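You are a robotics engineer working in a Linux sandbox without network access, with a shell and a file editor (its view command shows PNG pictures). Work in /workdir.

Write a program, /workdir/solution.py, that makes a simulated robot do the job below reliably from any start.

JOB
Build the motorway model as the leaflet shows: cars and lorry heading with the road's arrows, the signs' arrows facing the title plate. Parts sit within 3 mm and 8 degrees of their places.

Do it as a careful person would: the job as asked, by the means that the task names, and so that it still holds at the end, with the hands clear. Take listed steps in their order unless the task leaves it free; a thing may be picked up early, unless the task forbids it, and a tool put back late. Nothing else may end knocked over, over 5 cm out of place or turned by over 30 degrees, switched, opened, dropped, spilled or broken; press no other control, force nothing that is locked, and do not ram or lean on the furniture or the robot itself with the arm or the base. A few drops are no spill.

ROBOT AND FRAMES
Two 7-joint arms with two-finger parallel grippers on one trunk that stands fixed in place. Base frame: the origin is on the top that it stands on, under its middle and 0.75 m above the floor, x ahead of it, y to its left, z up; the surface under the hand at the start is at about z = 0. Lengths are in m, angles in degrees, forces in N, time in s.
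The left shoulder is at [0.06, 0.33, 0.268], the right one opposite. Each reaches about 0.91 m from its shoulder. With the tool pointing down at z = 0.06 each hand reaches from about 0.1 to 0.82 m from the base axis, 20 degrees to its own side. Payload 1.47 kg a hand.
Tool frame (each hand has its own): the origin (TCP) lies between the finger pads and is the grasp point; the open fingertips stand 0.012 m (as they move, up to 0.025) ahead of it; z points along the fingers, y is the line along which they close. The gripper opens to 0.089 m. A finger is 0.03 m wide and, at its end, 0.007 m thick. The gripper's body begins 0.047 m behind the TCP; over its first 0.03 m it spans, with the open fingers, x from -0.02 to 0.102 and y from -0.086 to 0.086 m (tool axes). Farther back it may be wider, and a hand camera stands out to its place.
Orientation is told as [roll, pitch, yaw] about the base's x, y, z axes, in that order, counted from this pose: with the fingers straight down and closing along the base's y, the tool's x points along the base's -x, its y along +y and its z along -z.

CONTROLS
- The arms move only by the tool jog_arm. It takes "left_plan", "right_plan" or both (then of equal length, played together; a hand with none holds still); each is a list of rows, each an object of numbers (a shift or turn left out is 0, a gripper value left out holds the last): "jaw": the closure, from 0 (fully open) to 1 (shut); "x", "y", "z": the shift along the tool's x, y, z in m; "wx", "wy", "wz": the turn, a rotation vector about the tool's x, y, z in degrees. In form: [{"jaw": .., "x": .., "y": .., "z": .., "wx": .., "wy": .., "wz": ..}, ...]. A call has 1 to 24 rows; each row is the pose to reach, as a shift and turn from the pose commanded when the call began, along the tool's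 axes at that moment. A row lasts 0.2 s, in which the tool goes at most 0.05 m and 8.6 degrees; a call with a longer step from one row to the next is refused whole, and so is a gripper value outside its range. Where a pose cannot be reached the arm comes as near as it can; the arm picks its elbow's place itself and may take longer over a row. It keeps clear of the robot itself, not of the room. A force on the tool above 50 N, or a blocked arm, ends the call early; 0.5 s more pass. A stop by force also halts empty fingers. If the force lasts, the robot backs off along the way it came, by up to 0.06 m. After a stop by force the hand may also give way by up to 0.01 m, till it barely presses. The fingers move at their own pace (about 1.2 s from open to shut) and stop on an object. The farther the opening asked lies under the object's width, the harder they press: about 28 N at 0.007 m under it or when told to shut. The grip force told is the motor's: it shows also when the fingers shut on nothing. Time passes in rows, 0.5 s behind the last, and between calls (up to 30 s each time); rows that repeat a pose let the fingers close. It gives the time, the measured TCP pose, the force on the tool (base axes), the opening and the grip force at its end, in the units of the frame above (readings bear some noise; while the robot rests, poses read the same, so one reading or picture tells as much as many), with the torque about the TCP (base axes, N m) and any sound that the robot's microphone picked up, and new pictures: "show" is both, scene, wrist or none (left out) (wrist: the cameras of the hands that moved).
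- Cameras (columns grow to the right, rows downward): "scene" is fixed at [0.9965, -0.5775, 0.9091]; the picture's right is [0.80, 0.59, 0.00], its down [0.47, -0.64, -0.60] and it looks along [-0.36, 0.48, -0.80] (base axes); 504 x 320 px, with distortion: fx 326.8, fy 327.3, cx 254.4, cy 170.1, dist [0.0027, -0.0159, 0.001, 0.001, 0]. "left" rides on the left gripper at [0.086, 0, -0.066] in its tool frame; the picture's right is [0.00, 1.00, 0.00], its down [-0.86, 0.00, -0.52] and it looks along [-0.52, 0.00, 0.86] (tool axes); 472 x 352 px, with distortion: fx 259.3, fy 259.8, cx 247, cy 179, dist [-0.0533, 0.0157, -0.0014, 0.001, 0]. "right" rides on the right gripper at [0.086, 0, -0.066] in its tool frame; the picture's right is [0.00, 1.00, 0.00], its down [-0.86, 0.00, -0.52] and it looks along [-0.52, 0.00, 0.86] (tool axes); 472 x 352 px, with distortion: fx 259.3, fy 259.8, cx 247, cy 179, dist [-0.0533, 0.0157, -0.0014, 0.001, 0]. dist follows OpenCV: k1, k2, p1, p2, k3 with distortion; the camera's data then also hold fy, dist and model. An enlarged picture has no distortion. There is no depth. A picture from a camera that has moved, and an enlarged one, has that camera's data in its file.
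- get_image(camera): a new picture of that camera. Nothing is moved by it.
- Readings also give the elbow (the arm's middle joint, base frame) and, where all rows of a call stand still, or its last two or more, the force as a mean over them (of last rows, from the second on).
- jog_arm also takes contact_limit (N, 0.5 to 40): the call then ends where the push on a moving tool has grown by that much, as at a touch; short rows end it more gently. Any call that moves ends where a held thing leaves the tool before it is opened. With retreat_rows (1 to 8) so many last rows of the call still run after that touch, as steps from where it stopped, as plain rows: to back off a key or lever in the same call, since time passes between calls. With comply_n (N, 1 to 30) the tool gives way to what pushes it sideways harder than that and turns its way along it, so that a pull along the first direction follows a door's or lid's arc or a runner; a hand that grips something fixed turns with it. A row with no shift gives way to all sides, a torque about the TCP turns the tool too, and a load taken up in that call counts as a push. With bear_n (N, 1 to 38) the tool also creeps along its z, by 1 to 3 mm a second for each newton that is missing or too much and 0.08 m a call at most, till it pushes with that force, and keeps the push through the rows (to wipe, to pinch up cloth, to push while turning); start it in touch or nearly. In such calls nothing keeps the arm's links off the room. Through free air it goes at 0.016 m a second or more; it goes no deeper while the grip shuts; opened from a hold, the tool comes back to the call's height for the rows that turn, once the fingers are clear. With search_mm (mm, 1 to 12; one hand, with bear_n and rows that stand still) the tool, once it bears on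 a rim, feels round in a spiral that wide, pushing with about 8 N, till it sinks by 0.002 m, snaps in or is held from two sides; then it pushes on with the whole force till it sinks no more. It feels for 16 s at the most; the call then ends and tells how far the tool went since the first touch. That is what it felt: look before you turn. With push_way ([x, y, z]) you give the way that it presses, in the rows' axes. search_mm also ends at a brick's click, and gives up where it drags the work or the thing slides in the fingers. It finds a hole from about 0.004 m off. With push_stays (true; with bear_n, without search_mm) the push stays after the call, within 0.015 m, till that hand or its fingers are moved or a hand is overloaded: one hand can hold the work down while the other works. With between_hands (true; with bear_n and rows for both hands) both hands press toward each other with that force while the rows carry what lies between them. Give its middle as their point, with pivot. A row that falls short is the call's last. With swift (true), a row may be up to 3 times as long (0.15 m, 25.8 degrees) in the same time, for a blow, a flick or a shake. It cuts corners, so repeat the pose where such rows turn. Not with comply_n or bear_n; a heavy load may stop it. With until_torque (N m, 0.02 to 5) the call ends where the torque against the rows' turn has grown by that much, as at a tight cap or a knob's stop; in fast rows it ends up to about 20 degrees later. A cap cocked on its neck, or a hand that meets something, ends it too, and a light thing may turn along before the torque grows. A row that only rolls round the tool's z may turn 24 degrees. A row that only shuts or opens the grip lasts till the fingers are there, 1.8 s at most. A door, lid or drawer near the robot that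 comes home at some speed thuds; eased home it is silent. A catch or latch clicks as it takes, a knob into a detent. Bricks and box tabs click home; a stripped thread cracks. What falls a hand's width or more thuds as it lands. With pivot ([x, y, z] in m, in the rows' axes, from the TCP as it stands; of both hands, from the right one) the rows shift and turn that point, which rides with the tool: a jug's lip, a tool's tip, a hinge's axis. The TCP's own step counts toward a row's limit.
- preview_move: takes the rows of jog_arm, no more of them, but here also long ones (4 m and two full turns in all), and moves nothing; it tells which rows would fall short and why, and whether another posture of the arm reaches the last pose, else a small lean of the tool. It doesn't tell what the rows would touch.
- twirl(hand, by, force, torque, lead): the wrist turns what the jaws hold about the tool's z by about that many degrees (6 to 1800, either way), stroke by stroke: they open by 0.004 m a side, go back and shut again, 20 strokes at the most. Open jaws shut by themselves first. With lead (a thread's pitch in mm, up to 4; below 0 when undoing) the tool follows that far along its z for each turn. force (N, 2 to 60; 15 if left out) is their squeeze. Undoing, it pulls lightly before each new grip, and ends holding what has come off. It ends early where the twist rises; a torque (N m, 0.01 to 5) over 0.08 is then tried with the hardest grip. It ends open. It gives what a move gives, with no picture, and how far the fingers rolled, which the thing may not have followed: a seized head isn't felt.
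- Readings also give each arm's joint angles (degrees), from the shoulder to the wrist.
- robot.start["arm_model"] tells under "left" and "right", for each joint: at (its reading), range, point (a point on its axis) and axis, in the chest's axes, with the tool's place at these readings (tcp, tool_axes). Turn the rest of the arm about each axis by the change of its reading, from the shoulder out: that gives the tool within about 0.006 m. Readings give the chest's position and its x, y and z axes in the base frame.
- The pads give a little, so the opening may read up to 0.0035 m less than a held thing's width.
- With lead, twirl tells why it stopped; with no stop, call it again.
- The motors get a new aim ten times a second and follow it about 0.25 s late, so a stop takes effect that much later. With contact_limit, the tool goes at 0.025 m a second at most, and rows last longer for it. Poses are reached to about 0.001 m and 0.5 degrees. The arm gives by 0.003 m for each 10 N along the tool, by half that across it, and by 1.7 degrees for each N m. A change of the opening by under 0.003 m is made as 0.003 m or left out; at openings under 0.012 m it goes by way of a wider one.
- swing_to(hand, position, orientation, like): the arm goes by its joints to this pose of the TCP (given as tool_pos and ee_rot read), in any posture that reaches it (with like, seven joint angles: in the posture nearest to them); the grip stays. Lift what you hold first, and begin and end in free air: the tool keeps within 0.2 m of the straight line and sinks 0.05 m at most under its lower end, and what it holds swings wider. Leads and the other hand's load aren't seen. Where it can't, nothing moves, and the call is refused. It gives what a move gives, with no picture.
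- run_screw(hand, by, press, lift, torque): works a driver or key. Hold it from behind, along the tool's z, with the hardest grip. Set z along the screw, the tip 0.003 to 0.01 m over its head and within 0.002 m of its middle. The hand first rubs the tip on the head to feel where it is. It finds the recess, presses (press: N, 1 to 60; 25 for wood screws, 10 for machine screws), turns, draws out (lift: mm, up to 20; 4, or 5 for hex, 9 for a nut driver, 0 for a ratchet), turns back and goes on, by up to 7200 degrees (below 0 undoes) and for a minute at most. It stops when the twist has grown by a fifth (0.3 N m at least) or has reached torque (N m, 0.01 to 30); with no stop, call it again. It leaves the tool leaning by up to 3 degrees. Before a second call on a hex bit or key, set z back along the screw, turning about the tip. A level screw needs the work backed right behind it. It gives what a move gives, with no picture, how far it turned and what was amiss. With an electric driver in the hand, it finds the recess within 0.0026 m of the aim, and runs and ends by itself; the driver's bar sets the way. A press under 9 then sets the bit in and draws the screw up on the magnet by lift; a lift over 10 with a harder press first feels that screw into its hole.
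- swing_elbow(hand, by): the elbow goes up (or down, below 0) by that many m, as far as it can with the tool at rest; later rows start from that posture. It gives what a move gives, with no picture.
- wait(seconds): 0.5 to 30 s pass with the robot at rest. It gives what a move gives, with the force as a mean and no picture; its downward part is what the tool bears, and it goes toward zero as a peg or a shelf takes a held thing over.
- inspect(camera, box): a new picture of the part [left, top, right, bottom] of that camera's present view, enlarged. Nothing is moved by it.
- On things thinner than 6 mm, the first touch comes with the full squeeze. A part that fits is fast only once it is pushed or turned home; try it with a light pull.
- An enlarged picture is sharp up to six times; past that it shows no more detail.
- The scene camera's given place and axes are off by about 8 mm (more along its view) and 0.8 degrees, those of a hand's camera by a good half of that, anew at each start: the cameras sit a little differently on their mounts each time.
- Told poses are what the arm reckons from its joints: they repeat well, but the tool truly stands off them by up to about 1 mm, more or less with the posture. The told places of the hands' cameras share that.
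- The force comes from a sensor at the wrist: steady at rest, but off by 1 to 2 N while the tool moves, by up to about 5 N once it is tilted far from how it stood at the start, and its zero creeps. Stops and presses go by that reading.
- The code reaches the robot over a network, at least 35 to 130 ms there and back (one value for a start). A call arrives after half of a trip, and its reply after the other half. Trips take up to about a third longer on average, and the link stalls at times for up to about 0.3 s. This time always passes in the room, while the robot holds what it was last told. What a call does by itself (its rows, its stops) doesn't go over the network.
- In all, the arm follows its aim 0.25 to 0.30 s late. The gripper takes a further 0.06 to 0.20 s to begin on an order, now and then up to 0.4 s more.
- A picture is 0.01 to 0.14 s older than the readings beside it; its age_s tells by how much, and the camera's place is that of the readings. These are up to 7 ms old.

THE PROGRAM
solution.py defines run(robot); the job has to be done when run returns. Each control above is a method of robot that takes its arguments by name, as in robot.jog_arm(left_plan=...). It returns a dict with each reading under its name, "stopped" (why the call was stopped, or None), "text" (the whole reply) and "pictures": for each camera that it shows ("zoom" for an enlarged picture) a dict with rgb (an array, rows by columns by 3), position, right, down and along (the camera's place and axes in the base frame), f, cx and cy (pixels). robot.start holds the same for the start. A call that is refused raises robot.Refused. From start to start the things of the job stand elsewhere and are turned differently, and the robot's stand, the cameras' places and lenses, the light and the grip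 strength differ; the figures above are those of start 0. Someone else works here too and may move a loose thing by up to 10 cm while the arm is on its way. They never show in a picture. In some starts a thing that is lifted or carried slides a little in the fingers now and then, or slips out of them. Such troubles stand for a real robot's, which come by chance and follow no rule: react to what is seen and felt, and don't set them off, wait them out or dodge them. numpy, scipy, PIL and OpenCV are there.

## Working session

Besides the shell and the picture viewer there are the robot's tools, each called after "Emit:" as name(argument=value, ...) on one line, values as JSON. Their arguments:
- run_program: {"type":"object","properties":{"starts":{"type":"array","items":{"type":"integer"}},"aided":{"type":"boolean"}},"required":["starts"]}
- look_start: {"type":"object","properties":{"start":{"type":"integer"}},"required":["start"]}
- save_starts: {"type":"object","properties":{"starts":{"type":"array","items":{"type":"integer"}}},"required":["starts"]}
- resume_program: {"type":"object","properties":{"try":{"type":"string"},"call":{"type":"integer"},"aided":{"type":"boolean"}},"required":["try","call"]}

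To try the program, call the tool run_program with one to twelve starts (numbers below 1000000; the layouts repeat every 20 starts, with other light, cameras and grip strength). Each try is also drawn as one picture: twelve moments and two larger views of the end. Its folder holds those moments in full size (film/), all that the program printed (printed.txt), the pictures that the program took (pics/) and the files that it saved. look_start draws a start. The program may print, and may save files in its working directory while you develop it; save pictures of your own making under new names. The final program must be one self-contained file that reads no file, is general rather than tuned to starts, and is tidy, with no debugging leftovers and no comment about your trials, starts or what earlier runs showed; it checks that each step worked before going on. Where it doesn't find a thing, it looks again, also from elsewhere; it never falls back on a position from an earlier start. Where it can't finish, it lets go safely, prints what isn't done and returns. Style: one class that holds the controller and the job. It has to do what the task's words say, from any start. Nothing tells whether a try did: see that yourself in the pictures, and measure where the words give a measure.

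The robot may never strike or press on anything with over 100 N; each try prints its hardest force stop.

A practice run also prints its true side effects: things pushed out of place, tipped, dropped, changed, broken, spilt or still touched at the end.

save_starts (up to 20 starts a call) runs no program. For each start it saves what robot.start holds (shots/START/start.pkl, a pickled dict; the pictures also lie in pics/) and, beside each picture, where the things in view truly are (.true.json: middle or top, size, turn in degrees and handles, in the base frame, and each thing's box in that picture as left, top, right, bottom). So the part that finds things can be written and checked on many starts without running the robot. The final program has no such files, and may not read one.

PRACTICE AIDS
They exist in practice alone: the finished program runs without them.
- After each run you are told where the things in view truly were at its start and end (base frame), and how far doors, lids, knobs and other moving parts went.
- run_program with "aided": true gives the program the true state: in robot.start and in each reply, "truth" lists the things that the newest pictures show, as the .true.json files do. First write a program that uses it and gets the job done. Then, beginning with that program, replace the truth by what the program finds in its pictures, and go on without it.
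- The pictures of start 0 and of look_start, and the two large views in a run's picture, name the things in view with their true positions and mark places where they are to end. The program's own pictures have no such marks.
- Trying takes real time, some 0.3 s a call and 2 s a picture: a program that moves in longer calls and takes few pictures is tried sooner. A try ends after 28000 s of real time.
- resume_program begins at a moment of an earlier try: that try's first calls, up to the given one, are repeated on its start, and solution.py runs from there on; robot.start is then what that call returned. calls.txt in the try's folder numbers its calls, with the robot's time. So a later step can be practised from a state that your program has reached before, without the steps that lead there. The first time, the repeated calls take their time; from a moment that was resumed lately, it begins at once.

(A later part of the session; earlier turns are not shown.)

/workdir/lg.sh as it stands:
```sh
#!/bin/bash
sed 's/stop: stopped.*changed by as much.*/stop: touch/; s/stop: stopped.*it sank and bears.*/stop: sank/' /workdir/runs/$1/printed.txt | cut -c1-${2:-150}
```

```bash
cd /workdir && sed -n 300,640p src/f_builder.py
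```

```text
    def route(self, arm, goal, joints):
        """The lowest good way to a pose with its joint angles: an ascent, a swing and a descent."""
        boxes = gripper(arm.opening)
        allowed = self.straying(np.array([arm.pose, goal]), boxes).max() + 0.02
        best = Record(cost=np.inf)
        for level in np.arange(self.lowest, 0.42, 0.055):
            if best.cost < 8 * level:
                break
            up, down = self.ascent(arm, arm.pose, arm.joints, level), self.ascent(arm, goal, joints, level)
            if up.cost + down.cost < best.cost:
                way = np.linspace(up.joints, down.joints, 3 + int(np.abs(up.joints - down.joints).max() / 0.1))
                tools = forward(arm, way)[0]
                share = self.room(arm, tools, way, boxes, 0.03)
                cost = (8 * level + up.cost + down.cost + 5 * shortfall(share.min())
                        + (max(self.straying(tools, boxes).max() - allowed, 0) / 0.02) ** 2)
                if cost < best.cost and share.min() > min(0.45, share[0], share[-1]) - 0.05:
                    best = Record(cost=cost, up=up.tools, way=way, down=down.tools)
        return best

    def travel(self, arm, goal, onward=None):
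        """Takes the tool to a pose, with the other arm out of the way. The arm takes the posture
        that suits the pose to which it is to go on."""
        for other in self.arms:
            if other is not arm:
                self.park(other)
        arm.parked = False
        self.move_to(arm, goal, goal if onward is None else onward)

    def move_to(self, arm, goal, onward):
        joints = reach(arm, goal[None], self.posture(arm, onward[None])[0])[0][0]
        route = self.route(arm, goal, joints)
        stopped = "no free way"
        if np.isfinite(route.cost):
            stopped = self.jog(arm, route.up) if len(route.up) else None
            if not stopped and len(route.up) and np.abs(arm.joints - route.way[0]).max() > 0.4:
                return self.move_to(arm, goal, onward)
            for way in np.array_split(route.way, 1 + int(np.ptp(route.way[:, 0]) / 1.3)):
                stopped = stopped or self.swing(arm, way)
            if np.abs(arm.joints - route.way[-1]).max() > 0.8:
                stopped = stopped or "it took another posture"
            if len(route.down):
                stopped = stopped or self.jog(arm, [*route.down[-2::-1], goal])
        distance, angle = apart(arm.pose, goal)
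        if stopped or distance > 0.008 or angle > 4:
            if arm.load:
                self.check_load(arm, self.picture(arm))
            arm.failures.append(onward)
            raise InterruptedError(f"the {arm.name} arm did not get there: {stopped or 'it fell short'}")

    def park(self, arm):
        """Puts the hand high up on its own side."""
        if not arm.parked:
            outward = turn("z", np.array([50, 30, 10]) * np.sign(arm.points[0, 1]))[:, None]
            tools = frame(arm.points[0]) @ outward @ shift(0.3, 0, 0.16) @ turn("z", range(0, 360, 15))
            tools = tools.reshape(-1, 4, 4) @ DOWN
            best = tools[self.easiest([arm], tools, np.repeat([0, 0.7, 2], 24))[1]]
            self.move_to(arm, best, best)
            arm.parked = True

    # ------------------------------------------------------------ looking

    def picture(self, arm, zoom=1.0):
        """A view from the hand's camera, once the arm is at rest."""
        self.read(self.robot.wait(seconds=0.5))
        middle = np.array(self.robot.start["pictures"][arm.name]["rgb"].shape[1::-1]) / 2
        box = np.r_[middle - middle / zoom, middle + middle / zoom].tolist()
        reply = (self.robot.inspect(camera=arm.name, box=box) if zoom > 1 else
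                 self.robot.get_image(camera=arm.name))
        view = develop(reply["pictures"]["zoom" if zoom > 1 else arm.name])
        view.arm, view.tool, view.number = arm, arm.pose, self.pictures
        view.pose = arm.pose @ arm.mount @ arm.lens
        view.blockers = [(fingers(round(arm.opening / MM)), arm.pose)]
        if arm.load:
            view.blockers.append((arm.load.shape, arm.pose @ arm.held))
        for older in self.views:
            older.maps.clear()
        self.views, self.pictures = self.views[-39:] + [view], self.pictures + 1
        return view

    def staged(self, view, but=None):
        """The view with all that is known to stand in it, but one part."""
        return with_blockers(view, view.blockers + self.obstacles(but))

    def look(self, arms, tools, costs, zoom):
        """A view from the cheapest of some tool poses; each may have a zoom of its own."""
        arm, best = self.easiest(arms, tools, costs)
        self.travel(arm, tools[best])
        return self.picture(arm, np.broadcast_to(zoom, len(tools))[best])

    def look_at(self, part, normals):
        """A close view of a part, as square as may be onto a face with one of these normals."""
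        middle = middle_of(part.shape, part.pose)
        tools = viewpoints(middle, (0.2, 0.27, 0.34, 0.41), (10, 35, 50))
        sights = (tools @ shift(*CAMERA))[:, :3, 3] - middle
        facing, distances = (unit(sights) @ np.transpose(normals)).max(1), np.linalg.norm(sights, axis=1)
        clear = unblocked(middle + sights, middle, self.obstacles(part)) & (facing > 0.45)
        costs = np.where(clear, 4 * (1 - facing) + 5 * distances + self.likeness(tools) / 3, np.inf)
        return self.look(self.arms, tools, costs, np.maximum(distances / 0.15, 1.7))

    def likeness(self, tools):
        """A cost for seeing much the same as in the last few views."""
        cost = np.zeros(len(tools))
        for view in self.views[-3:]:
            distance, angle = apart(view.tool, tools)
            cost += 3 * np.maximum(1 - angle / 110, 0) * (distance < 0.4)
        return cost

    def get_bearings(self):
        """Finds the base, the mat and the leaflet, and how the cameras sit on the hands."""
        self.insist(self.scan_scene)
        self.insist(self.find_leaflet)
        for arm in sorted(self.arms, key=self.base_distance):
            for _ in range(4 * SIGHTINGS):
                if arm.sightings < SIGHTINGS:
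                    self.insist(self.sight_base, arm)
        found = best_fit(self.leaflet.shape, [self.leaflet.pose], self.views, (10, 10, 3),
                         (0.2, 0.2, 3), (6, 4, 2))
        self.leaflet.pose = levelled(self.leaflet.rest, found.pose)
        self.fit_mat([shift(x=x) for x in (0, 0.03, -0.03, 0.06, -0.06, 0.09, -0.09)])

    def base_distance(self, arm):
        return np.linalg.norm(arm.points[0] - self.base.pose[:3, 3])

    def scan_scene(self):
        """Rough places of the base and the mat from the scene camera."""
        reply = self.robot.get_image(camera="scene") if self.pictures else self.robot.start
        views, self.pictures = [develop(reply["pictures"]["scene"])], self.pictures + 1
        found = seek(self.base.shape, self.base.rest, 180, grid((0.52, 0, 0), (0.25, 0.6), 0.008), views, 0.008)
        if found.score < 0.25:
            raise InterruptedError("the scene camera does not show the base")
        self.base.pose = levelled(self.base.rest, found.pose)
        spots = grid(self.base.pose[:3, 3] * [1, 1, 0], (0.07, 0.15), 0.012)
        found = seek(self.mat.shape, turn("z", -20) @ self.mat.rest, 40, spots, views, 0.012)
        self.mat.pose = levelled(self.mat.rest, found.pose)

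    def fit_mat(self, shifts):
        """Finds the mat's edges in the hands' views, setting out from some shifts of its pose."""
        found = best_fit(self.mat.shape, self.mat.pose @ np.array(shifts),
                         [self.staged(view) for view in self.views], (30, 30, 1), (0.1, 0.1, 4),
                         (16, 10, 6, 3, 1.5))
        self.mat.pose = levelled(self.mat.rest, found.pose)

    def find_leaflet(self):
        """Looks back from high up for the leaflet, which stands behind the mat and faces it."""
        behind = (self.mat.pose @ shift(x=-0.3))[:3, 3] * [1, 1, 0]
        tools = viewpoints(behind + 0.13 * UP, 0.42, (20, 30, 40))
        backward = tools[:, :3, 0] @ self.mat.pose[:3, 0]
        view = self.look(self.arms, tools, self.likeness(tools) - 3 * backward ** 3, 1.0)
        found = seek(self.leaflet.shape, turn("z", heading(self.mat.pose) - 30) @ self.leaflet.rest, 60,
                     grid(behind, (0.12, 0.25), 0.01), [view], 0.01)
        if found.score < 0.25:
            raise InterruptedError("the leaflet is not to be seen")
        self.leaflet.pose, self.lowest = levelled(self.leaflet.rest, found.pose), OVER_PARTS

    def sight_base(self, arm):
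        """Finds the base in a new view, and learns from it how the camera sits."""
        if not arm.load:
            self.open_to(arm, FULL_OPENING)
        middle = self.base.pose[:3, 3]
        tools = viewpoints(middle, (0.28, 0.38), (0, 15, 30, 45))
        costs = self.likeness(tools) + 10 * np.linalg.norm(tools[:, :3, 3] - middle, axis=1)
        view = self.look([arm], tools, costs, 1.0)
        views = [self.staged(view)]
        rough = seek(self.base.shape, self.base.rest, 180, grid(middle * [1, 1, 0], 0.13, 0.007), views, 0.007)
        along_road = rough.pose @ frame(grid(0, (0, 0.06), 0.007))
        rough = best_fit(self.base.shape, [self.base.pose, *along_road], views, 5, 1, (4, 3, 2, 1, 0.6))
        fits = [best_fit(self.base.pegged, [rough.pose @ way], views, 5, 1, (3, 2, 1, 0.5, 0.4))
                for way in turn("z", (0, 180))]
        if any(place.part for place in self.places):
            found = min(fits, key=lambda found: apart(self.base.pose, found.pose)[1])
        else:
            found = max(fits, key=lambda found: appraise(self.base.pegs, found.pose, views).edges)
        if found.support < 0.6:
            raise InterruptedError("the base is not to be seen")
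        self.calibrate(view, found)

    def calibrate(self, view, found):
        """Updates the poses of the base and the lenses by a sighting, as a Kalman filter does. One
        that disagrees puts the base in doubt, and also a lens that is not yet well known."""
        lever = adjoint(inverse(found.pose) @ view.pose)
        slope = np.hstack([np.eye(6)] + [-lever * (arm is view.arm) for arm in self.arms])
        noise = np.linalg.inv(found.weights + np.eye(6)) + lever @ doubt(0.5, 0.05) @ lever.T
        error = offset(self.base.pose, found.pose)
        spread = slope @ self.covariance @ slope.T + noise
        if error @ np.linalg.solve(spread, error) > 60 or self.covariance[2, 2] > MM ** 2:
            self.set_base(levelled(self.base.rest, found.pose))
            self.covariance[:6], self.covariance[:, :6] = 0, 0
            self.covariance[:6, :6] = doubt((30, 30, 0.2), (0.02, 0.02, 5))
            if view.arm.sightings < SIGHTINGS:
                own = 6 + 6 * HANDS.index(view.arm.name)
                self.covariance[own:own + 6, own:own + 6] += doubt(6, 0.6)
                view.arm.sightings = 0
            error, spread = offset(self.base.pose, found.pose), slope @ self.covariance @ slope.T + noise
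        view.arm.sightings += 1
        gain = np.linalg.solve(spread, slope @ self.covariance).T
        self.covariance -= gain @ spread @ gain.T
        steps = (gain @ error).reshape(3, 6)
        self.set_base(nudged(self.base.pose, steps[0]))
        for arm, step in zip(self.arms, steps[1:]):
            arm.lens = nudged(arm.lens, step)
        for older in self.views:
            older.pose = older.tool @ older.arm.mount @ older.arm.lens

    # ------------------------------------------------------------ finding the parts

    def bench_spots(self, parts, step):
        """Points on the floor where some missing parts may be."""
        spots = carry(self.mat.pose, grid((-0.05, 0, 0), (0.3, 0.66), step))
        spots[:, 2] = self.floor(spots)
        likely = np.zeros(len(spots), bool)
        for part in parts:
            if part.last is None:
                likely |= (spots[:, 2] < BASE_TOP) | (part.searches > 3)
            else:
                distance = np.linalg.norm(spots[:, :2] - middle_of(part.shape, part.last)[:2], axis=1)
                likely |= distance < SEARCH_REACH[part.searches]
        return spots[likely & (box_gap(carry(inverse(self.leaflet.pose), spots), LEAFLET_BULK) > 0)]

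    def survey(self, spots):
        """New views that show each spot, and those near the mat twice, as far as the arms get them."""
        first, looks = self.pictures, np.zeros(len(spots), int)
        near = box_gap(carry(inverse(self.mat.pose), spots), self.mat.shape.box) < 0.09
        earlier = np.array([view.tool for view in self.views])[:, None]
        for arm in sorted(self.arms, key=lambda arm: arm.parked):
            own = spots[:, 1] * arm.points[0, 1] >= 0
            if len(spots) < 200:
                own[:] = own.mean() >= 0.5
            if not own.any():
                continue
            self.open_to(arm, FULL_OPENING)
            targets = spots[own][np.unique(np.floor(spots[own] / 0.07), axis=0, return_index=True)[1]]
            tools = viewpoints(targets, 0.35, (0, 14, 28), 30)
            costs, joints = self.effort(arm, tools)
            tools, joints, costs = (values[np.isfinite(costs)] for values in (tools, joints, costs))
            costs += 2 * (np.linalg.norm(earlier[..., :3, :] - tools[:, :3], axis=(2, 3)) < 0.1).any(0)
            shown = in_survey_view(carry(inverse(tools @ arm.mount), spots))
            while len(tools):
                gains = shown @ (own * ((looks == 0) * (1.5 + 1.5 * near) + (looks == 1) * near))
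                best = np.argmax(gains / (2 + costs + 0.2 * np.abs(joints - arm.joints).max(1)))
                if gains[best] < min(30, 0.4 * own.sum()):
                    break
                if self.attempt(self.travel, arm, tools[best]):
                    looks += sees(self.staged(self.picture(arm, 1.3)), spots + 0.02 * UP, 20)[0]
                shown[apart(tools[best], tools)[0] < 0.05] = False
        return [view for view in self.views if view.number >= first]

    def find_missing(self, place):
        """Searches ever more widely for parts that are not on the map, longest for one that is
        needed for this place."""
        while True:
            lacking = all(part.name != place.name for part in self.loose())
            parts = [part for part in self.missing() if part.searches < (
                len(SEARCH_REACH) if lacking and part.name == place.name else 4)]
            if not parts:
                break
            views = self.survey(self.bench_spots(parts, 0.03))
            if all(part.last is None and part.pose is None for part in self.parts):
                views = self.views
                self.fit_mat([shift(y=y) for y in (0, 0.04, -0.04, 0.08, -0.08)])
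            if views:
                self.find(parts, views)
            for part in parts:
                part.searches += part.pose is None
        if lacking:
            raise RuntimeError(f"no {place.name} is to be found")

    def find(self, parts, views):
        """Puts those of the missing parts on the map that the views show."""
        bare = [with_blockers(view, view.blockers + [(self.leaflet.shape, self.leaflet.pose)])
                for view in views]
        finds = []
        for name in dict.fromkeys(part.name for part in parts):
            wanted = [part for part in parts if part.name == name]
            for guess in self.guesses(wanted, bare):
                found = self.refine(wanted[0], guess, showing(wanted[0].shape, guess, bare))
                middle = middle_of(wanted[0].shape, found.pose)
                if found.score > 0.2:
                    own = appraise(wanted[0].shape, found.pose, showing(wanted[0].shape, guess, bare),
                                   [(self.base.pegged, self.base.pose), (self.mat.shape, self.mat.pose)])
                    found.score = min(found.score, own.score + 0.04)
                found.score -= 0.15 * sum(other == name and np.linalg.norm(spot - middle) < 0.012
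                                          for other, spot in self.mirages)
                finds.append((found, wanted))
        for found, wanted in sorted(finds, key=lambda find: -find[0].score - 0.04 * find[0].pose[2, 2]):
            part = next((part for part in wanted if part.pose is None), None)
            if (part and found.score > FOUND - 0.03 * max(part.searches - 2, 0) and found.share > 0.4
                    and not any(clash(part.shape, found.pose, other.shape, other.pose)
                                for other in self.standing())):
                part.pose, part.sure, part.since = found.pose, False, views[0].number

    def guesses(self, parts, views):
        """Poses at which the views may show some missing parts of one kind."""
        kind, spots = parts[0].kind, self.bench_spots(parts, SEARCH_STEP)
        for other in self.standing():
            spots = spots[box_gap(carry(inverse(other.pose), spots), other.shape.box) > 3 * MM]
        proposals = []
        for rest, sweep in zip(kind.rests, kind.sweeps):
            likely = sift(kind.shape, rest, spots, views, SEARCH_STEP)
            proposals += propose(kind.shape, rest, sweep, likely, views, SEARCH_STEP)
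        return (likeliest(proposals, 10 + 6 * len(parts))
                + [part.last for part in parts if part.last is not None])

    def tipped(self, kind, pose):
        """Poses near a given one in which a part lies across the nearest edge of the mat."""
        edges = self.mat.pose @ turn("z", (0, 90, 180, 270))
        edges = edges @ frame(np.tile(self.mat.shape.size[:2] / 2, 2)[:, None] * [1, 0, 0])
        edge = edges[middle_of(kind.shape, inverse(edges) @ pose)[:, 0].argmax()]
        tips = edge @ turn("y", np.arange(0, 28, 0.25)) @ inverse(edge)
        flat, about = laid(kind, pose, MAT_TOP), frame(middle_of(kind.shape, pose))
        poses = []
        for inward, angle in ((0, 0), (0.003, 0), (0, 7), (0, -7)):
            ways = tips @ frame(-inward * edge[:3, 0]) @ about @ turn("z", angle) @ inverse(about) @ flat
            poses.append(ways[np.abs(carry(ways, kind.shape.corners)[..., 2].min(1)).argmin()])
        return poses

    def refine(self, part, guess, views):
        """The best fit of a part near a guess; one in which it rests on its floor is preferred."""
        free = best_fit(part.shape, [guess], views, (4, 4, 1.5), (5, 5, 10), (3, 2, 1.2, 0.7, 0.5))
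        if free.score < 0.15:
            return free
        ground = carry(free.pose, part.shape.corners)[:, None] + grid(0, 0.004, 0.004)
        levels = np.unique(self.floor(ground))[::-1]
        guesses = [laid(part.kind, free.pose, level) for level in levels]
        if len(levels) > 1 and levels[0] == MAT_TOP and free.score > 0.22:
            guesses += self.tipped(part.kind, free.pose)
        firmness = 0.3 if len(levels) == 1 and free.pose[2, 2] > 0.9 else 1.0
        rested = best_fit(part.shape, guesses, views, (4, 4, firmness), (firmness, firmness, 10),
                          (3, 1.8, 1, 0.6, 0.5))
        return rested if rested.score > free.score - 0.08 else free

    def recheck(self, part, view):
        """Finds a loose part anew in a close view, and raises an error if it is not where it was."""
        found = self.refine(part, part.pose, [self.staged(view, part)])
        before, sure = part.pose, part.sure
        if found.score > CERTAIN:
            part.pose = found.pose
        else:
            self.take_off_map(part)
            self.find([part], [view])
            if part.pose is None and found.score > FOUND:
                part.pose = found.pose
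```

```bash
cd /workdir && sed -n 640,960p src/f_builder.py
```

```text
                part.pose = found.pose
        if part.pose is None:
            self.mirages.append((part.name, middle_of(part.shape, before)))
            raise InterruptedError(f"the {part.name} is not to be seen where it was")
        distance, angle = apart(before @ part.kind.turns, part.pose)
        if distance.min() > 0.012 or angle.min() > 35:
            raise InterruptedError(f"the {part.name} does not lie as it did")
        part.pose, part.sure = part.pose @ inverse(part.kind.turns[angle.argmin()]), sure

    def review(self, view, but=None):
        """Doubts the parts that the view should show well and does not."""
        for part in self.standing(but):
            if np.linalg.norm(middle_of(part.shape, part.pose) - view.pose[:3, 3]) < 0.36:
                views = [self.staged(view, part)]
                found = best_fit(part.shape, [part.pose], views, 2, 3, (2, 1, 0.6))
                gone = found.share > 0.75 and found.score < 0.17
                if part.place and (gone or mark_sighting(part.kind, found.pose, views) < 0):
                    part.sure = False
                elif gone:
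                    print(f"A {part.name} has left its place.")
                    self.take_off_map(part)

    def identify(self, part):
        """Settles which way round a part lies, where its outline leaves that open."""
        for looks_left in (4, 3, 2, 1, 0):
            recent = [view for view in self.views if view.number >= part.since]
            views = [self.staged(view, part) for view in showing(part.shape, part.pose, recent)]
            ways = [self.refine(part, part.pose @ way, views) for way in part.kind.alike]
            ways, normals = open_ways(part.kind, ways, views)
            if not (normals and looks_left and self.attempt(self.look_at, part, normals)):
                break
            self.recheck(part, self.views[-1])
        part.pose, part.sure = ways[0].pose, True

    # ------------------------------------------------------------ planning

    def best_move(self, arm, part, goals, surcharges, limit=np.inf):
        """The cheapest way for an arm to bring a part to one of some poses, if it costs less
        than the limit."""
        best = Record(cost=limit, arm=None)
        holding = arm.load is part
        for grips in [arm.grips] if holding else grips_of(part.kind):
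            boxes = gripper(grips.width, grips.opened, STAND_OFF)
            picks = grips.costs + (0 if holding else
                                   rough_cost(arm, part.shape, part.pose[None], grips, 40)[0] + arm.parked)
            puts = rough_cost(arm, part.shape, goals, grips, 30) + surcharges[:, None]
            rough = picks + puts.min(0)
            for batch in np.array_split(np.argsort(rough)[:1500], 15):
                batch = batch[rough[batch] < best.cost]
                if not len(batch):
                    break
                cost, joints = np.zeros(1), arm.joints[None]
                if not holding:
                    cost, joints = self.hardship(arm, part.pose @ grips.poses[batch], boxes, 0.008, part, 0.07)
                totals = puts[:, batch] + picks[batch] + cost + 0.08 * np.abs(joints - arm.joints).max(1)
                pairs = np.argsort(totals, axis=None)[:200]
                goal, grip = np.unravel_index(pairs[totals.flat[pairs] < best.cost], totals.shape)
                if len(goal):
                    tools = goals[goal] @ grips.poses[batch[grip]]
                    cost, final = self.hardship(arm, tools, boxes, 0.008, part, 0.07)
                    cost += totals[goal, grip] + 0.08 * np.abs(final - joints[grip]).max(1)
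                    k = cost.argmin()
                    if cost[k] < best.cost:
                        best = Record(cost=cost[k], arm=arm, part=part, goal=goals[goal[k]], place=None,
                                      grip=grips.poses[batch[grip[k]]], width=grips.width, opened=grips.opened)
        return best

    def plan(self, place):
        """The move of a part to its place; or to a better place to take it from; or of a part
        that is in the way."""
        holder = self.holder()
        arms = [holder] if holder else self.arms
        parts = [holder.load] if holder else [part for part in self.loose() if part.name == place.name]
        best = Record(cost=np.inf, arm=None)
        for part, arm in product(parts, arms):
            if part.name == place.name and not (holder and holder.regrip):
                goals = self.base.pose @ place.pose @ part.kind.turns
                move = self.best_move(arm, part, goals, np.zeros(len(goals)), best.cost)
                if move.arm:
                    best, best.place = move, place
        for part in parts:
            if best.cost > 6 + 10 * part.stagings:
                move = self.plan_rest(arms, part, best.cost, 4 + 10 * part.stagings)
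                best = move if move.arm else best
        if parts and not best.arm and not holder:
            for other in sorted(self.loose(), key=lambda other: apart(other.pose, parts[0].pose)[0]):
                if not best.arm and not other.stagings and apart(other.pose, parts[0].pose)[0] < 0.2:
                    best = self.plan_rest(arms, other)
        return best

    def free_spots(self, arm, part):
        """The three best spots on the mat for an arm to put a part down, with their costs."""
        radius = np.linalg.norm(part.shape.size[:2]) / 2
        spots = carry(self.mat.pose, grid(0, self.mat.shape.size[:2] / 2 - min(radius + 0.01, 0.05), 0.02))
        gap = np.min([box_gap(carry(inverse(thing.pose), spots + 0.01 * UP), thing.shape.box)
                      for thing in (self.base, *self.standing(part))], axis=0)
        costs = np.where(gap > radius + 0.008, 3 * shortfall(gap / (radius + 0.045)), np.inf)
        for shoulder in (arm.points[0], min(self.arms, key=self.base_distance).points[0]):
            costs += ((np.linalg.norm((spots - shoulder)[:, :2], axis=1) - 0.48) / 0.2) ** 4
        for _ in range(3):
            best = costs.argmin()
            yield spots[best], costs[best]
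            costs[np.linalg.norm(spots - spots[best], axis=1) < 0.06] = np.inf

    def plan_rest(self, arms, part, limit=np.inf, surcharge=0.0):
        """The cheapest move of a part to a free spot: upright, or else with its top towards the
        arm that is to take it next, and in any case not as it lies now."""
        rests = np.array(part.kind.rests + part.kind.leans)
        rests = (turn("z", np.arange(0, 360, 30))[:, None] @ rests).reshape(-1, 4, 4)
        shoulder = min(self.arms, key=self.base_distance).points[0]
        best = Record(cost=limit, arm=None)
        for arm in arms:
            for spot, cost in self.free_spots(arm, part):
                goals, tops = frame(spot) @ rests, rests[:, :3, 2]
                worse = np.select([tops[:, 2] > 0.99, tops[:, 2] > 0.5, tops[:, 2] < -0.5], [0, 2, 40],
                                  14 - 3 * tops @ unit((shoulder - spot) * [1, 1, 0]))
                if part.pose is not None:
                    worse += 30 * ((apart(part.pose, goals)[0] < 0.1) & (tops @ part.pose[:3, 2] > 0.8))
                    worse += 8 * part.stagings * (tops[:, 2] < min(part.pose[2, 2] + 0.3, 0.5))
                move = self.best_move(arm, part, goals, worse + cost + surcharge, best.cost)
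                best = move if move.arm else best
        return best

    # ------------------------------------------------------------ handling

    def pick(self, move):
        arm, part = move.arm, move.part
        self.open_to(arm, move.opened)
        self.travel(arm, part.pose @ stand_off(part.shape, move.grip), part.pose @ move.grip)
        view = self.picture(arm, 1.25)
        self.recheck(part, view)
        self.review(view, part)
        above, tool = part.pose @ stand_off(part.shape, move.grip), part.pose @ move.grip
        boxes = gripper(move.width, move.opened, STAND_OFF)
        if self.hardship(arm, tool[None], boxes, 0.008, part, near=arm.joints)[0][0] > move.cost + 4:
            arm.failures.append(tool)
            raise InterruptedError(f"the {part.name} needs another grip")
        stopped = self.jog(arm, [above, tool], contact_limit=6)
        if not stopped:
            self.read(self.play(arm, [{"jaw": 1.0}]))
        if stopped or not -4.5 * MM < arm.opening - move.width < 3 * MM:
            trouble = stopped or f"the fingers shut to {arm.opening / MM:.0f} mm"
            arm.failures.append(tool)
            self.open_to(arm, max(move.opened, arm.opening + 0.006 * (not stopped)))
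            self.jog(arm, [above])
            self.recheck(part, self.picture(arm, 1.25))
            raise InterruptedError(f"no grip on the {part.name}: {trouble}")
        arm.load, arm.held, arm.regrip = part, inverse(move.grip), False
        arm.grips = Record(width=move.width, opened=move.opened, poses=move.grip[None], costs=np.zeros(1))
        self.take_off_map(part)

    def check_load(self, arm, view):
        """Sees how the part sits in the fingers, and raises an error if it has left them. One that
        has slid far is to be set down and gripped anew."""
        part, views = arm.load, [with_blockers(view, view.blockers[:1])]
        found = best_fit(part.shape, [arm.pose @ arm.held], views, (1, 0.7, 0.7), (0.7, 1.2, 0.7),
                         (1.5, 1, 0.6, 0.4, 0.3), arm.pose)
        pads = shift(z=fingertip(arm.grips.width) - 0.008)
        slides = [shift(x, 0, z) @ pads @ turn("y", angle) @ inverse(pads)
                  for x, z, angle in product((0, 0.005, -0.005), (0, 0.005), (0, 10, -10))]
        slid = best_fit(part.shape, [arm.pose @ slide @ arm.held for slide in slides], views,
                        (4, 0.7, 4), (0.7, 8, 0.7), (2.5, 1.5, 1, 0.6, 0.4, 0.3), arm.pose)
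        moved = np.abs(outline(part.shape, found.pose, views[0]).slope @ offset(found.pose, slid.pose))
        if slid.score > found.score + 0.13 and (found.score < FOUND or np.mean(moved > 1.5) > 0.1):
            found = slid
        if arm.opening < arm.grips.width - 5 * MM or found.score < 0.2 and arm.opening < 5 * MM:
            arm.load, part.last = None, arm.pose @ arm.held
            raise InterruptedError(f"the {part.name} has slipped out of the fingers")
        far = np.greater(apart(arm.pose @ arm.held, found.pose), (0.006, 8)).any()
        arm.regrip |= (far or found.score < 0.2) and part.stagings < 3
        arm.held = inverse(arm.pose) @ found.pose
        arm.grips.poses = inverse(arm.held)[None]
        view.blockers[1:] = [(part.shape, found.pose)]

    def check_base(self, view):
        """The base's pose in a close view; if it has been moved, it is sought and an error raised."""
        shape, views, spreads = self.base.pegged, [self.staged(view)], (2.5, 1.5, 0.8, 0.5, 0.3)
        found = best_fit(shape, [self.base.pose], views, (2, 2, 0.6), (0.1, 0.1, 0.5), spreads)
        if found.support < 0.75:
            guesses = [found.pose, *(self.base.pose @ frame(grid(0, 0.01, 0.01)))]
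            found = best_fit(shape, guesses, views, (10, 10, 0.6), (0.1, 0.1, 3), (7, 4, *spreads))
        if found.support < 0.55:
            self.sight_base(view.arm)
            raise InterruptedError("the base was not where it had been")
        self.set_base(levelled(self.base.rest, found.pose))
        return found.pose

    def line_up(self, move):
        """Holds the part over the goal of a move; returns the tool's pose for it to be there."""
        arm, part, goal = move.arm, move.part, move.goal
        above, on_base = shift(z=part.kind.peg_height + 0.012), inverse(self.base.pose) @ goal
        tool = goal @ inverse(arm.held)
        if np.greater(apart(arm.pose, above @ tool), (0.02, 10)).any():
            self.travel(arm, above @ tool, tool)
        for _ in range(3):
            view = self.picture(arm)
            self.check_load(arm, view)
            if move.place and arm.regrip:
                raise InterruptedError(f"the {part.name} does not sit in the fingers as it should")
            if move.place:
                goal = self.check_base(view) @ on_base
                move.goal = self.base.pose @ on_base
            tool = goal @ inverse(arm.held)
            if np.less(apart(arm.pose, above @ tool), (0.004, 3)).all():
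                break
            boxes = gripper(arm.grips.width, arm.grips.opened, STAND_OFF)
            if np.isinf(self.hardship(arm, tool[None], boxes, 0.008, part, near=arm.joints)[0][0]):
                raise InterruptedError(f"the {part.name} has slid too far in the fingers")
            self.jog(arm, [above @ tool])
        return tool

    def lower(self, arm, tool, height):
        """Brings the tool down on a pose, gently from a height on, till it touches; tells how far
        above the pose that is."""
        self.jog(arm, [shift(z=height) @ tool])
        self.jog(arm, [shift(z=-2 * MM) @ tool], 1.5 * MM, contact_limit=5)
        return arm.pose[2, 3] - tool[2, 3]

    def let_go(self, arm):
        """Opens the fingers and draws the hand back; returns a view of the part."""
        part = arm.load
        self.open_to(arm, arm.grips.opened)
        part.pose, part.since, arm.load = arm.pose @ arm.held, self.pictures, None
        self.jog(arm, [part.pose @ stand_off(part.shape, inverse(arm.held))])
        return self.picture(arm, 1.25)

    def put_in_place(self, move):
        """Puts the held part on its peg and presses it home. As feeling round for the peg may drag
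        the base, that is kept for a part that has been gripped anew."""
        arm, part, peg = move.arm, move.part, move.part.kind.peg_height
        for search in ({}, {"search_mm": 3}, {"search_mm": 5}) if part.stagings else ({}, {}):
            tool = self.line_up(move)
            if 1.5 * MM < self.lower(arm, tool, peg + 0.004) < peg + 0.003:
                down = (-UP @ arm.pose[:3, :3]).tolist()
                self.read(self.play(arm, [{}] * 10, bear_n=PRESS, push_way=down, **search))
                arm.aim = arm.pose
            if arm.pose[2, 3] - tool[2, 3] < 2.8 * MM:
                break
            self.jog(arm, [shift(z=peg + 0.012) @ tool])
        else:
            arm.regrip = True
            raise InterruptedError(f"the {part.name} does not go onto its peg")
        view = self.let_go(arm)
        part.pose, part.place, part.sure, move.place.part = move.goal, move.place, False, part
        part.sure = self.sits(part, view)
        self.review(view, part)

    def put_down(self, move):
        """Sets the held part down on the mat, where it is to be gripped anew."""
        arm, part = move.arm, move.part
        self.lower(arm, self.line_up(move), 0.012 if arm.regrip else 0.005)
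        part.stagings, part.sure = part.stagings + 1, part.sure and not arm.regrip
        view = self.let_go(arm)
        if 0.5 < move.goal[2, 2] < 0.99:
            part.pose, part.sure = laid(part.kind, move.goal, MAT_TOP), False
        self.recheck(part, view)
        self.review(view, part)

    def put_aside(self, arm):
        """Sets the held part down on a free spot, just as it hangs."""
        part, (spot, _) = arm.load, next(self.free_spots(arm, arm.load))
        turned = turn("z", np.arange(0, 360, 15)) @ frame(axes=(arm.pose @ arm.held)[:3, :3])
        tools = np.array([frame(spot) @ resting(part.shape, way) for way in turned]) @ inverse(arm.held)
        high = shift(z=OVER_PARTS + 0.02) @ tools
        best = self.easiest([arm], high, np.zeros(len(high)))[1]
        self.travel(arm, high[best], tools[best])
        self.lower(arm, tools[best], 0.012)
        self.let_go(arm)
        self.take_off_map(part)

    # ------------------------------------------------------------ checking the model

    def sits(self, part, view):
        """Whether a close view shows a placed part down on its peg and the right way round."""
        goal = self.check_base(view) @ inverse(self.base.pose) @ part.pose
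        views = [self.staged(view, part)]
        home = best_fit(part.shape, [goal], views, 0.5, (0.4, 0.4, 2), (1.5, 1, 0.6, 0.4))
        others = [shift(z=part.kind.peg_height) @ goal, *(goal @ turn("z", (0, 180)))]
        other = best_fit(part.shape, others, views, 3, 4, (3, 2, 1.2, 0.7, 0.4))
        best = other if other.score > home.score + 0.08 else home
        distance, angle = apart(goal @ part.kind.turns, best.pose)
        return (best.score > FOUND and distance.min() < 2.8 * MM and angle.min() < 7
                and mark_sighting(part.kind, best.pose, views) >= 0)

    def check_seat(self, part):
        """Looks again at a placed part that is in doubt. If it does not sit, it counts as loose;
        one that carries others has to sit."""
        carries = any(other.place and other.pose[2, 3] > part.pose[2, 3] + MM
                      and overlap(part.shape, part.pose, other.shape, other.pose) > 0
                      for other in self.standing(part))
        front = part.kind.mark and part.pose[:3, :3] @ part.kind.mark.normal
        sides = turn("z", range(0, 360, 45))[:, :3, 0]
        part.sure = True
        if not carries:
            view = self.look_at(part, [front] if part.kind.mark and front[2] > -0.5 else sides)
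            if not self.sits(part, view):
                print(f"The {part.name} does not sit in its place.")
                part.place.part, part.place, part.sure, part.since = None, None, False, view.number
                self.recheck(part, view)

    def look_model_over(self):
        """Sees from both ends of the road that every part is still in its place."""
        for side, target in ((1, (0, 0, 0.03)), (-1, (0, 0.05, 0.07))):
            tools = viewpoints(carry(self.base.pose, np.array([target])), 0.28, (30, 45, 55))
            eyes = (inverse(self.base.pose) @ tools @ shift(*CAMERA))[:, :3, 3]
            view = self.look(self.arms, tools, -15 * side * eyes[:, 1], 1.15)
            self.check_base(view)
            self.review(view)


def run(robot):
    Builder(robot).run()
```

```bash
cd /workdir && cat tail.py dev.py; ./lg.sh 012_start36 200 | head -40; grep -h "==\|!!\|Giving\|Error" fk/16.txt fk/t*.txt | cut -c1-200
```

```text
import time, pickle, os, sys
def _pp(T): return '(%.1f %.1f %.1f | %.1f %.1f %.1f)'%(*(T[:3,3]*1e3),*Rotation.from_matrix(T[:3,:3]).as_euler('xyz',degrees=True))
def _st(o): return '(%.1f %.1f %.1f | %.1f %.1f %.1f)'%(*(o[:3]*1e3),*np.degrees(o[3:]))
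_best=best_fit; _last=[]
def best_fit(*a,**k):
    r=_best(*a,**k); _last.append(r); del _last[:-40]; return r
class Logged(Builder):
    save=False
    def read(s,reply):
        s.t=reply['t']; s.reply=reply; return super().read(reply)
    def calibrate(s,view,found):
        super().calibrate(view,found); print(' cal',view.arm.name,'sup %.2f'%found.support,_pp(s.base.pose),_pp(view.arm.lens))
    def find_leaflet(s):
        super().find_leaflet(); print(' leaf %.2f'%_last[-1].score,_pp(s.leaflet.pose),'mat',_pp(s.mat.pose))
    def find(s,parts,views):
        t=time.time(); super().find(parts,views)
        print(' find %d views %.0fs:'%(len(views),time.time()-t),', '.join(p.name+(' -' if p.pose is None else ' %d,%d,%d/%d'%(*(middle_of(p.shape,p.pose)[:2]*1e3),heading(p.pose),np.degrees(np.arccos(min(p.pose[2,2],1))))) for p in parts))
    def identify(s,part):
        n=s.pictures; super().identify(part); print(' ident',part.name,s.pictures-n,'looks',_pp(part.pose))
    def plan(s,place):
        t=time.time(); m=super().plan(place)
        if not m.arm: return m
        tilt=lambda T:np.degrees(np.arccos(min(-T[2,2],1)))
        print('t%d p%d plan %s %s cost %.1f w%d tilt %d>%d %s %.1fs'%(s.t,s.pictures,m.part.name,m.arm.name,m.cost,m.width*1e3,tilt(m.part.pose@m.grip) if m.part.pose is not None else -1,tilt(m.goal@m.grip),'' if m.place else 'STAGE '+_pp(m.goal),time.time()-t)); return m
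    def recheck(s,part,view):
        P=part.pose
        try: super().recheck(part,view)
        finally: print(' recheck p%d %.2f'%(view.number,s.refined.score),'-' if part.pose is None else _st(offset(P,part.pose)))
    def check_load(s,arm,view):
        H=arm.held
        try: super().check_load(arm,view)
        finally: print(' load w%.1f firm %.2f slid %.2f'%(arm.opening*1e3,_last[-2].score,_last[-1].score),_st(offset(H,arm.held)))
    def check_base(s,view):
        B=s.base.pose
        try: return super().check_base(view)
        finally: print(' base sup %.2f'%_last[-1].support,_st(offset(B,_last[-1].pose)))
    def sits(s,part,view):
        ok=super().sits(part,view); h,o=_last[-2:]; g=_last[-3].pose@inverse(s.base.pose)@part.pose
        print(' sits',part.name,ok,'home %.2f'%h.score,_st(offset(g,h.pose)),'other %.2f'%o.score,_st(offset(g,o.pose))); return ok
    def lower(s,arm,tool,height):
        z=super().lower(arm,tool,height); print(' lowered %.1f'%(z*1e3),np.round((arm.pose[:2,3]-tool[:2,3])*1e3,1)); s.tool=tool; return z
    def let_go(s,arm):
        print(' let go',np.round((arm.pose[:3,3]-s.tool[:3,3])*1e3,1)); return super().let_go(arm)
    def fit_mat(s,shifts):
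        super().fit_mat(shifts); print(' mat %.2f'%_last[-1].score,_pp(s.mat.pose),'leaf',_pp(s.leaflet.pose))
    def attempt(s,step,*a):
        def traced(*a):
            try: step(*a)
            except ValueError: import traceback; traceback.print_exc(file=sys.stdout); raise
        return super().attempt(traced,*a)
    def refine(s,part,guess,views):
        r=super().refine(part,guess,views); s.refined=r; return r
    def review(s,view,but=None):
        before=[p for p in s.standing() if p.place and p.sure]; super().review(view,but)
        for p in before:
            if not p.sure: print(' doubt',p.name,'in view',view.number)
_ways=open_ways
def open_ways(kind,fits,views):
    if len(fits)>1: print('  ways',' '.join('%.2f/up%d/m%.2f'%(f.score,round(f.pose[2,2]),mark_sighting(kind,f.pose,views)) for f in fits),[v.number for v in views])
    return _ways(kind,fits,views)
#--run
import re, traceback
class Spy:
    def __init__(s,robot):
        s.r=robot; s.start=robot.start; s.Refused=robot.Refused; s.n=0; s.f=open('dev_calls.txt','w'); s.b=None; s.truth={}; s.t0=time.time(); s.np=0
        os.makedirs('dev',exist_ok=True); pickle.dump(robot.start,open('dev/start.pkl','wb'))
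    def __getattr__(s,name):
        def call(**k):
            s.n+=1; t=time.time(); a={q:v for q,v in k.items() if not q.endswith('_plan')}; h=k.get('hand') or k.get('camera')
            for q in HANDS:
                if q+'_plan' in k: h=q; a['rows']=len(k[q+'_plan']); a['last']={x:round(y,4) for x,y in k[q+'_plan'][-1].items()}
            for q in ('position','orientation','like','push_way','box'):
                if q in a: a[q]=np.round(a[q],3).tolist()
            try: r=getattr(s.r,name)(**k)
            except s.Refused as e:
                print(s.n,name,a,'REFUSED',e,file=s.f,flush=True); print('  refused',name,e); raise
            h=h if h in HANDS else getattr(s,'h','left'); s.h=h
            if 't' not in r: print('%d r%.0f+%.1f'%(s.n,t-s.t0,time.time()-t),name,h,'picture',s.b and s.b.pictures,file=s.f,flush=True)
            else: print('%d t%.1f r%.0f+%.1f'%(s.n,r['t'],t-s.t0,time.time()-t),name,h,a,'->',r[h+'_tool_pos'],r[h+'_ee_rot'],'F',r[h+'_ft_force'],'M',r[h+'_moment'],'w',r[h+'_grip_width'],r[h+'_gripper_force'],'q',r[h+'_joint angles'],'STOP' if r['stopped'] else '',r['stopped'] or '',file=s.f,flush=True)
            extra=[l for l in r.get('text','').split('\n') if not re.match(r'(left_|right_|t:|chest|left joints allow|right joints allow|$)',l)]
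            if name not in('get_image','inspect') and extra: print('     TEXT',' | '.join(extra)[:700],file=s.f,flush=True)
            if r.get('stopped') or 'bear_n' in k: print('  #%d'%s.n,name,{q:v for q,v in a.items() if q in('bear_n','search_mm','contact_limit')},'z %.1f'%(r[h+'_tool_pos'][2]*1e3),'F',r[h+'_ft_force'],'stop:',r['stopped'])
            if r.get('pictures') and s.b:
                b=s.b; key,p=next(iter(r['pictures'].items()))
                pickle.dump(dict(call=s.n,cam=h,pic=dict(p,rgb=cv2.imencode('.png',p['rgb'])[1]),truth=r.get('truth'),base=b.base.pose,mat=b.mat.pose,leaflet=b.leaflet.pose,
                    arms={a.name:dict(lens=a.lens,mount=a.mount,pose=a.pose,opening=a.opening,load=next((i for i,q in enumerate(b.parts) if q is a.load),None),held=getattr(a,'held',None)) for a in b.arms},
                    parts=[(q.name,q.pose,bool(q.place)) for q in b.parts]),open('dev/%03d.pkl'%b.pictures,'wb'))
            return r
        return call
class Real(Logged):
    setbacks=0
    def extra(s,name,r):
        p=next(iter(r['pictures'].values())); s.robot.n+=1; print(s.robot.n,'extra',name,file=s.robot.f,flush=True)
        pickle.dump(dict(p,rgb=cv2.imencode('.png',p['rgb'])[1]),open('dev/%s%03d.pkl'%(name,s.pictures-1),'wb'))
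    def check_load(s,arm,view):
        if EXTRA:
            p=s.robot.start['pictures']['scene']; c=carry(inverse(camera_pose(p)),middle_of(arm.load.shape,arm.pose@arm.held)[None])[0]
            u=np.clip(c[:2]/c[2]*p['f']+[p['cx'],p['cy']],[43,28],[460,291])
            s.extra('s',s.robot.r.inspect(camera='scene',box=np.r_[u-[42,27],u+[42,27]].tolist()))
        super().check_load(arm,view)
    def pick(s,move):
        super().pick(move)
        if EXTRA: s.extra('g',s.robot.r.get_image(camera=move.arm.name))
    def attempt(s,step,*a):
        ok=super().attempt(step,*a); s.setbacks+=not ok
        if not getattr(s,'ending',0) and (s.setbacks>MAX_SETBACKS or time.time()-s.robot.t0>MAX_REAL): s.ending=1; raise RuntimeError('dev limit')
        return ok
    def work_on(s,place):
        print('-- call %d real %d'%(s.robot.n,time.time()-s.robot.t0)); super().work_on(place)
def run(robot):
    spy=Spy(robot); b=spy.b=Real(spy); k=int(re.search(r'start(\d+)',os.getcwd()).group(1))
    if k in ONLY: b.places=[p for i,p in enumerate(b.places) if i in ONLY[k]]
    b.run(); print('END t %.0f real %.0f pictures %d setbacks %d'%(b.t,time.time()-spy.t0,b.pictures,b.setbacks))
import sys,glob,pickle,time
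for _f in sorted(glob.glob('/workdir/src/*.py')): exec(compile(open(_f).read(),_f,'exec'))
from mont import show
from geo import logs,lab,ortho,tri,onz
np.set_printoptions(precision=3,suppress=True,linewidth=170)
def overlay(view,items,gain=1.3,scale=1):
    im=np.clip(view.rgb*gain,0,255).astype(np.uint8)
    if scale!=1: im=cv2.resize(im,None,fx=scale,fy=scale,interpolation=cv2.INTER_CUBIC)
    for it in items:
        l=outline(it[0],it[1],view)
        for p in l.pixels: cv2.circle(im,tuple((((p+.5)*scale-.5)*16).astype(int)),10,(255,0,255),-1,cv2.LINE_AA,4)
    return im
def shapefit(fn,P,free,poses,obs,vtrust,ptrust=None,spreads=(2,1,.6,.4,.3,.25),quiet=False,pprior=3.0):
    """obs: list of [instance, view, correction(6)] ; returns P, poses"""
    P=dict(P); P0=dict(P); n=len(free); keys=list(poses); pose0=dict(poses); poses=dict(poses)
    for sp in spreads:
        S=fn(P); D=[]
        for k in free:
            Q=dict(P); Q[k]+=0.003; S2=fn(Q)
            j=cKDTree(np.c_[S2.points,S2.out*2e-4]).query(np.c_[S.points,S.out*2e-4])[1]
            d=(S2.points[j]-S.points)/0.003; d[np.linalg.norm(d,axis=1)>0.012]=0
            D.append((d,(S2.rounding[j]-S.rounding)/0.003))
        N=n+6*len(keys)+6*len(obs); H=np.zeros((N,N)); g=np.zeros(N); sup=[]
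        for m,(key,v,c) in enumerate(obs):
            T=nudged(poses[key],c); l=outline(S,T,v)
            if len(l.index)==0: sup.append(0); continue
            sc=max(sp*MM*np.median(l.gain),.9); gap,w=match(v,l,S.brighter[l.index],sc)
            sup.append(np.mean(w*np.exp(-.5*(gap/sc)**2)))
            w=w/(1+(gap/(.8*sc))**2)**2/sc**2
            J=np.zeros((len(gap),N))
            for a,(d,dr) in enumerate(D):
                J[:,a]=(l.slope[:,:3]*d[l.index]).sum(1)+dr[l.index]*l.gain
            a=n+6*keys.index(key); J[:,a:a+6]=l.slope; b=n+6*len(keys)+6*m; J[:,b:b+6]=l.slope
            H+=J.T@(J*w[:,None]); g+=J.T@(w*gap)
            H[b:b+6,b:b+6]+=vtrust; g[b:b+6]-=vtrust@c
        for m in range(len(obs)):
            b=n+6*len(keys)+6*m; H[b:b+6,b:b+6]+=np.eye(6)
        for a,k in enumerate(free): H[a,a]+=pprior**-2; g[a]+=(P0[k]-P[k])*pprior**-2
        for m,k in enumerate(keys):
            a=n+6*m; W=(ptrust or {}).get(k,np.linalg.inv(doubt(5,5))); H[a:a+6,a:a+6]+=W; g[a:a+6]+=W@offset(poses[k],pose0[k])
        C=np.linalg.inv(H); x=C@g
        for a,k in enumerate(free): P[k]+=x[a]
        for m,k in enumerate(keys): poses[k]=nudged(poses[k],x[n+6*m:n+6*m+6])
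        for m,o in enumerate(obs): o[2]=o[2]+x[n+6*len(keys)+6*m:][:6]
    if not quiet: print(', '.join('%s=%.2f(%.2f)'%(k,P[k],C[a,a]**.5) for a,k in enumerate(free))); print('support',np.array(sup))
    return P,poses
def pp(T): return '%s rot %s'%(T[:3,3]*1e3,Rotation.from_matrix(T[:3,:3]).as_euler('xyz',degrees=True))
_L=None
def calview(k,i):
    global _L
    _L=_L or logs(); e=_L[k][i]; v=develop(e['pic']); C=pickle.load(open('/workdir/cal.pkl','rb')).get((k,e['cam']),np.eye(4)); v.told=v.pose; v.pose=v.told@C
    v.pic=dict(e['pic'],position=v.pose[:3,3],right=v.pose[:3,0],down=v.pose[:3,1],along=v.pose[:3,2]); return v
_K=None
def KIT():
    global _K
    _K=_K or kit(); return _K
def rec(run,n):
    """view n of a dev run with the state at that time"""
    d=pickle.load(open(f'/workdir/runs/{run}/dev/{n:03d}.pkl','rb')); p=dict(d['pic'],rgb=cv2.imdecode(d['pic']['rgb'],1)); v=develop(p); a=d['arms'][d['cam']]
    v.tool=a['pose']; v.told=v.tool@a['mount']; v.pose=v.told@a['lens']; v.blockers=[(fingers(round(a['opening']/MM)),v.tool)]; v.d=d; v.a=a; v.raw=p['rgb']; v.number=n
    v.things=[(KIT()[q[0]].shape,q[1],q[0]) for q in d['parts'] if q[1] is not None]
    v.load=None if a['load'] is None else (KIT()[d['parts'][a['load']][0]].shape,v.tool@a['held'],d['parts'][a['load']][0])
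    return v
def state(run,upto,at=None,keep=True):
    """a Builder with the views 1..upto of a run and the state believed at picture `at`"""
    r=Record(start=pickle.load(open(f'/workdir/runs/{run}/dev/start.pkl','rb')),Refused=KeyError); b=Builder(r)
    d=pickle.load(open(f'/workdir/runs/{run}/dev/{at or upto:03d}.pkl','rb')); b.base.pose,b.mat.pose,b.leaflet.pose=d['base'],d['mat'],d['leaflet']; b.lowest=OVER_PARTS
    A={a.name:a for a in b.arms}
    for a in b.arms: a.lens=d['arms'][a.name]['lens']
    for n in range(max(1,upto-35),upto+1):
        v=rec(run,n); v.arm=A[v.d['cam']]; v.pose=v.told@v.arm.lens
        if v.load: v.blockers.append(v.load[:2])
        b.views.append(v)
    b.pictures=upto+1
    if keep:
        for p,q in zip(b.parts,d['parts']): p.pose=q[1]
    return b
def crop(v,S,P,s=3,pad=12,raw=False,size=None):
    u=project(v,carry(inverse(v.pose)@P,S.corners))[0]; lo=np.maximum(u.min(0)-pad,0).astype(int); hi=np.minimum(u.max(0)+pad,v.rgb.shape[1::-1]).astype(int)
    im=overlay(v,[] if raw else [(S,P)],1.4,s); return im[lo[1]*s:hi[1]*s,lo[0]*s:hi[0]*s]
Setback: the right arm did not get there: no free way
Setback: the right arm did not get there: no free way
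Setback: the right arm did not get there: no free way
Setback: the right arm did not get there: no free way
Giving up: cannot find leaflet
Setback: the right arm did not get there: no free way
Setback: the right arm did not get there: no free way
Not in place: hedge, hedge, hedge, white car, yellow car, red car, lorry, container, tree, tree, tree, post, post, beam, blue sign, green sign, orange sign, lamp, lamp
END t 6 real 9 pictures 1 setbacks 6
Giving up: the hedge does not get to its place
== layout 16 home 2 robot t 384 cpu 131 pics 61 calls 228 [] flipped steps 120
== layout 0 home 19 robot t 634 cpu 171 pics 112 calls 428 [] flipped steps 26
== layout 1 home 19 robot t 587 cpu 169 pics 95 calls 384 [] flipped steps 128
Giving up: the beam does not get to its place
== layout 10 home 13 robot t 510 cpu 150 pics 91 calls 344 [] flipped steps 93
Giving up: the beam does not get to its place
== layout 11 home 13 robot t 544 cpu 158 pics 114 calls 387 [] flipped steps 118
== layout 12 home 19 robot t 685 cpu 175 pics 114 calls 460 [] flipped steps 119
Giving up: the green sign does not get to its place
== layout 13 home 15 robot t 541 cpu 423 pics 109 calls 376 [] flipped steps 26
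== layout 14 home 19 robot t 889 cpu 220 pics 210 calls 666 [] flipped steps 26
   !! right link hits leaflet ball 3 gap 45
== layout 15 home 19 robot t 555 cpu 193 pics 97 calls 378 ['right link hits leaflet ball 3 gap 45'] flipped steps 26
== layout 2 home 19 robot t 716 cpu 176 pics 124 calls 475 [] flipped steps 159
Giving up: the hedge does not get to its place
== layout 3 home 2 robot t 377 cpu 131 pics 80 calls 267 [] flipped steps 68
== layout 5 home 19 robot t 614 cpu 186 pics 109 calls 414 [] flipped steps 92
Giving up: the hedge does not get to its place
== layout 6 home 2 robot t 397 cpu 128 pics 68 calls 267 [] flipped steps 119
== layout 7 home 19 robot t 628 cpu 277 pics 105 calls 410 [] flipped steps 178
   !! load hits post
Giving up: the beam does not get to its place
== layout 8 home 13 robot t 1297 cpu 533 pics 412 calls 1051 ['load hits post'] flipped steps 348
== layout 9 home 19 robot t 548 cpu 148 pics 90 calls 366 [] flipped steps 94
```

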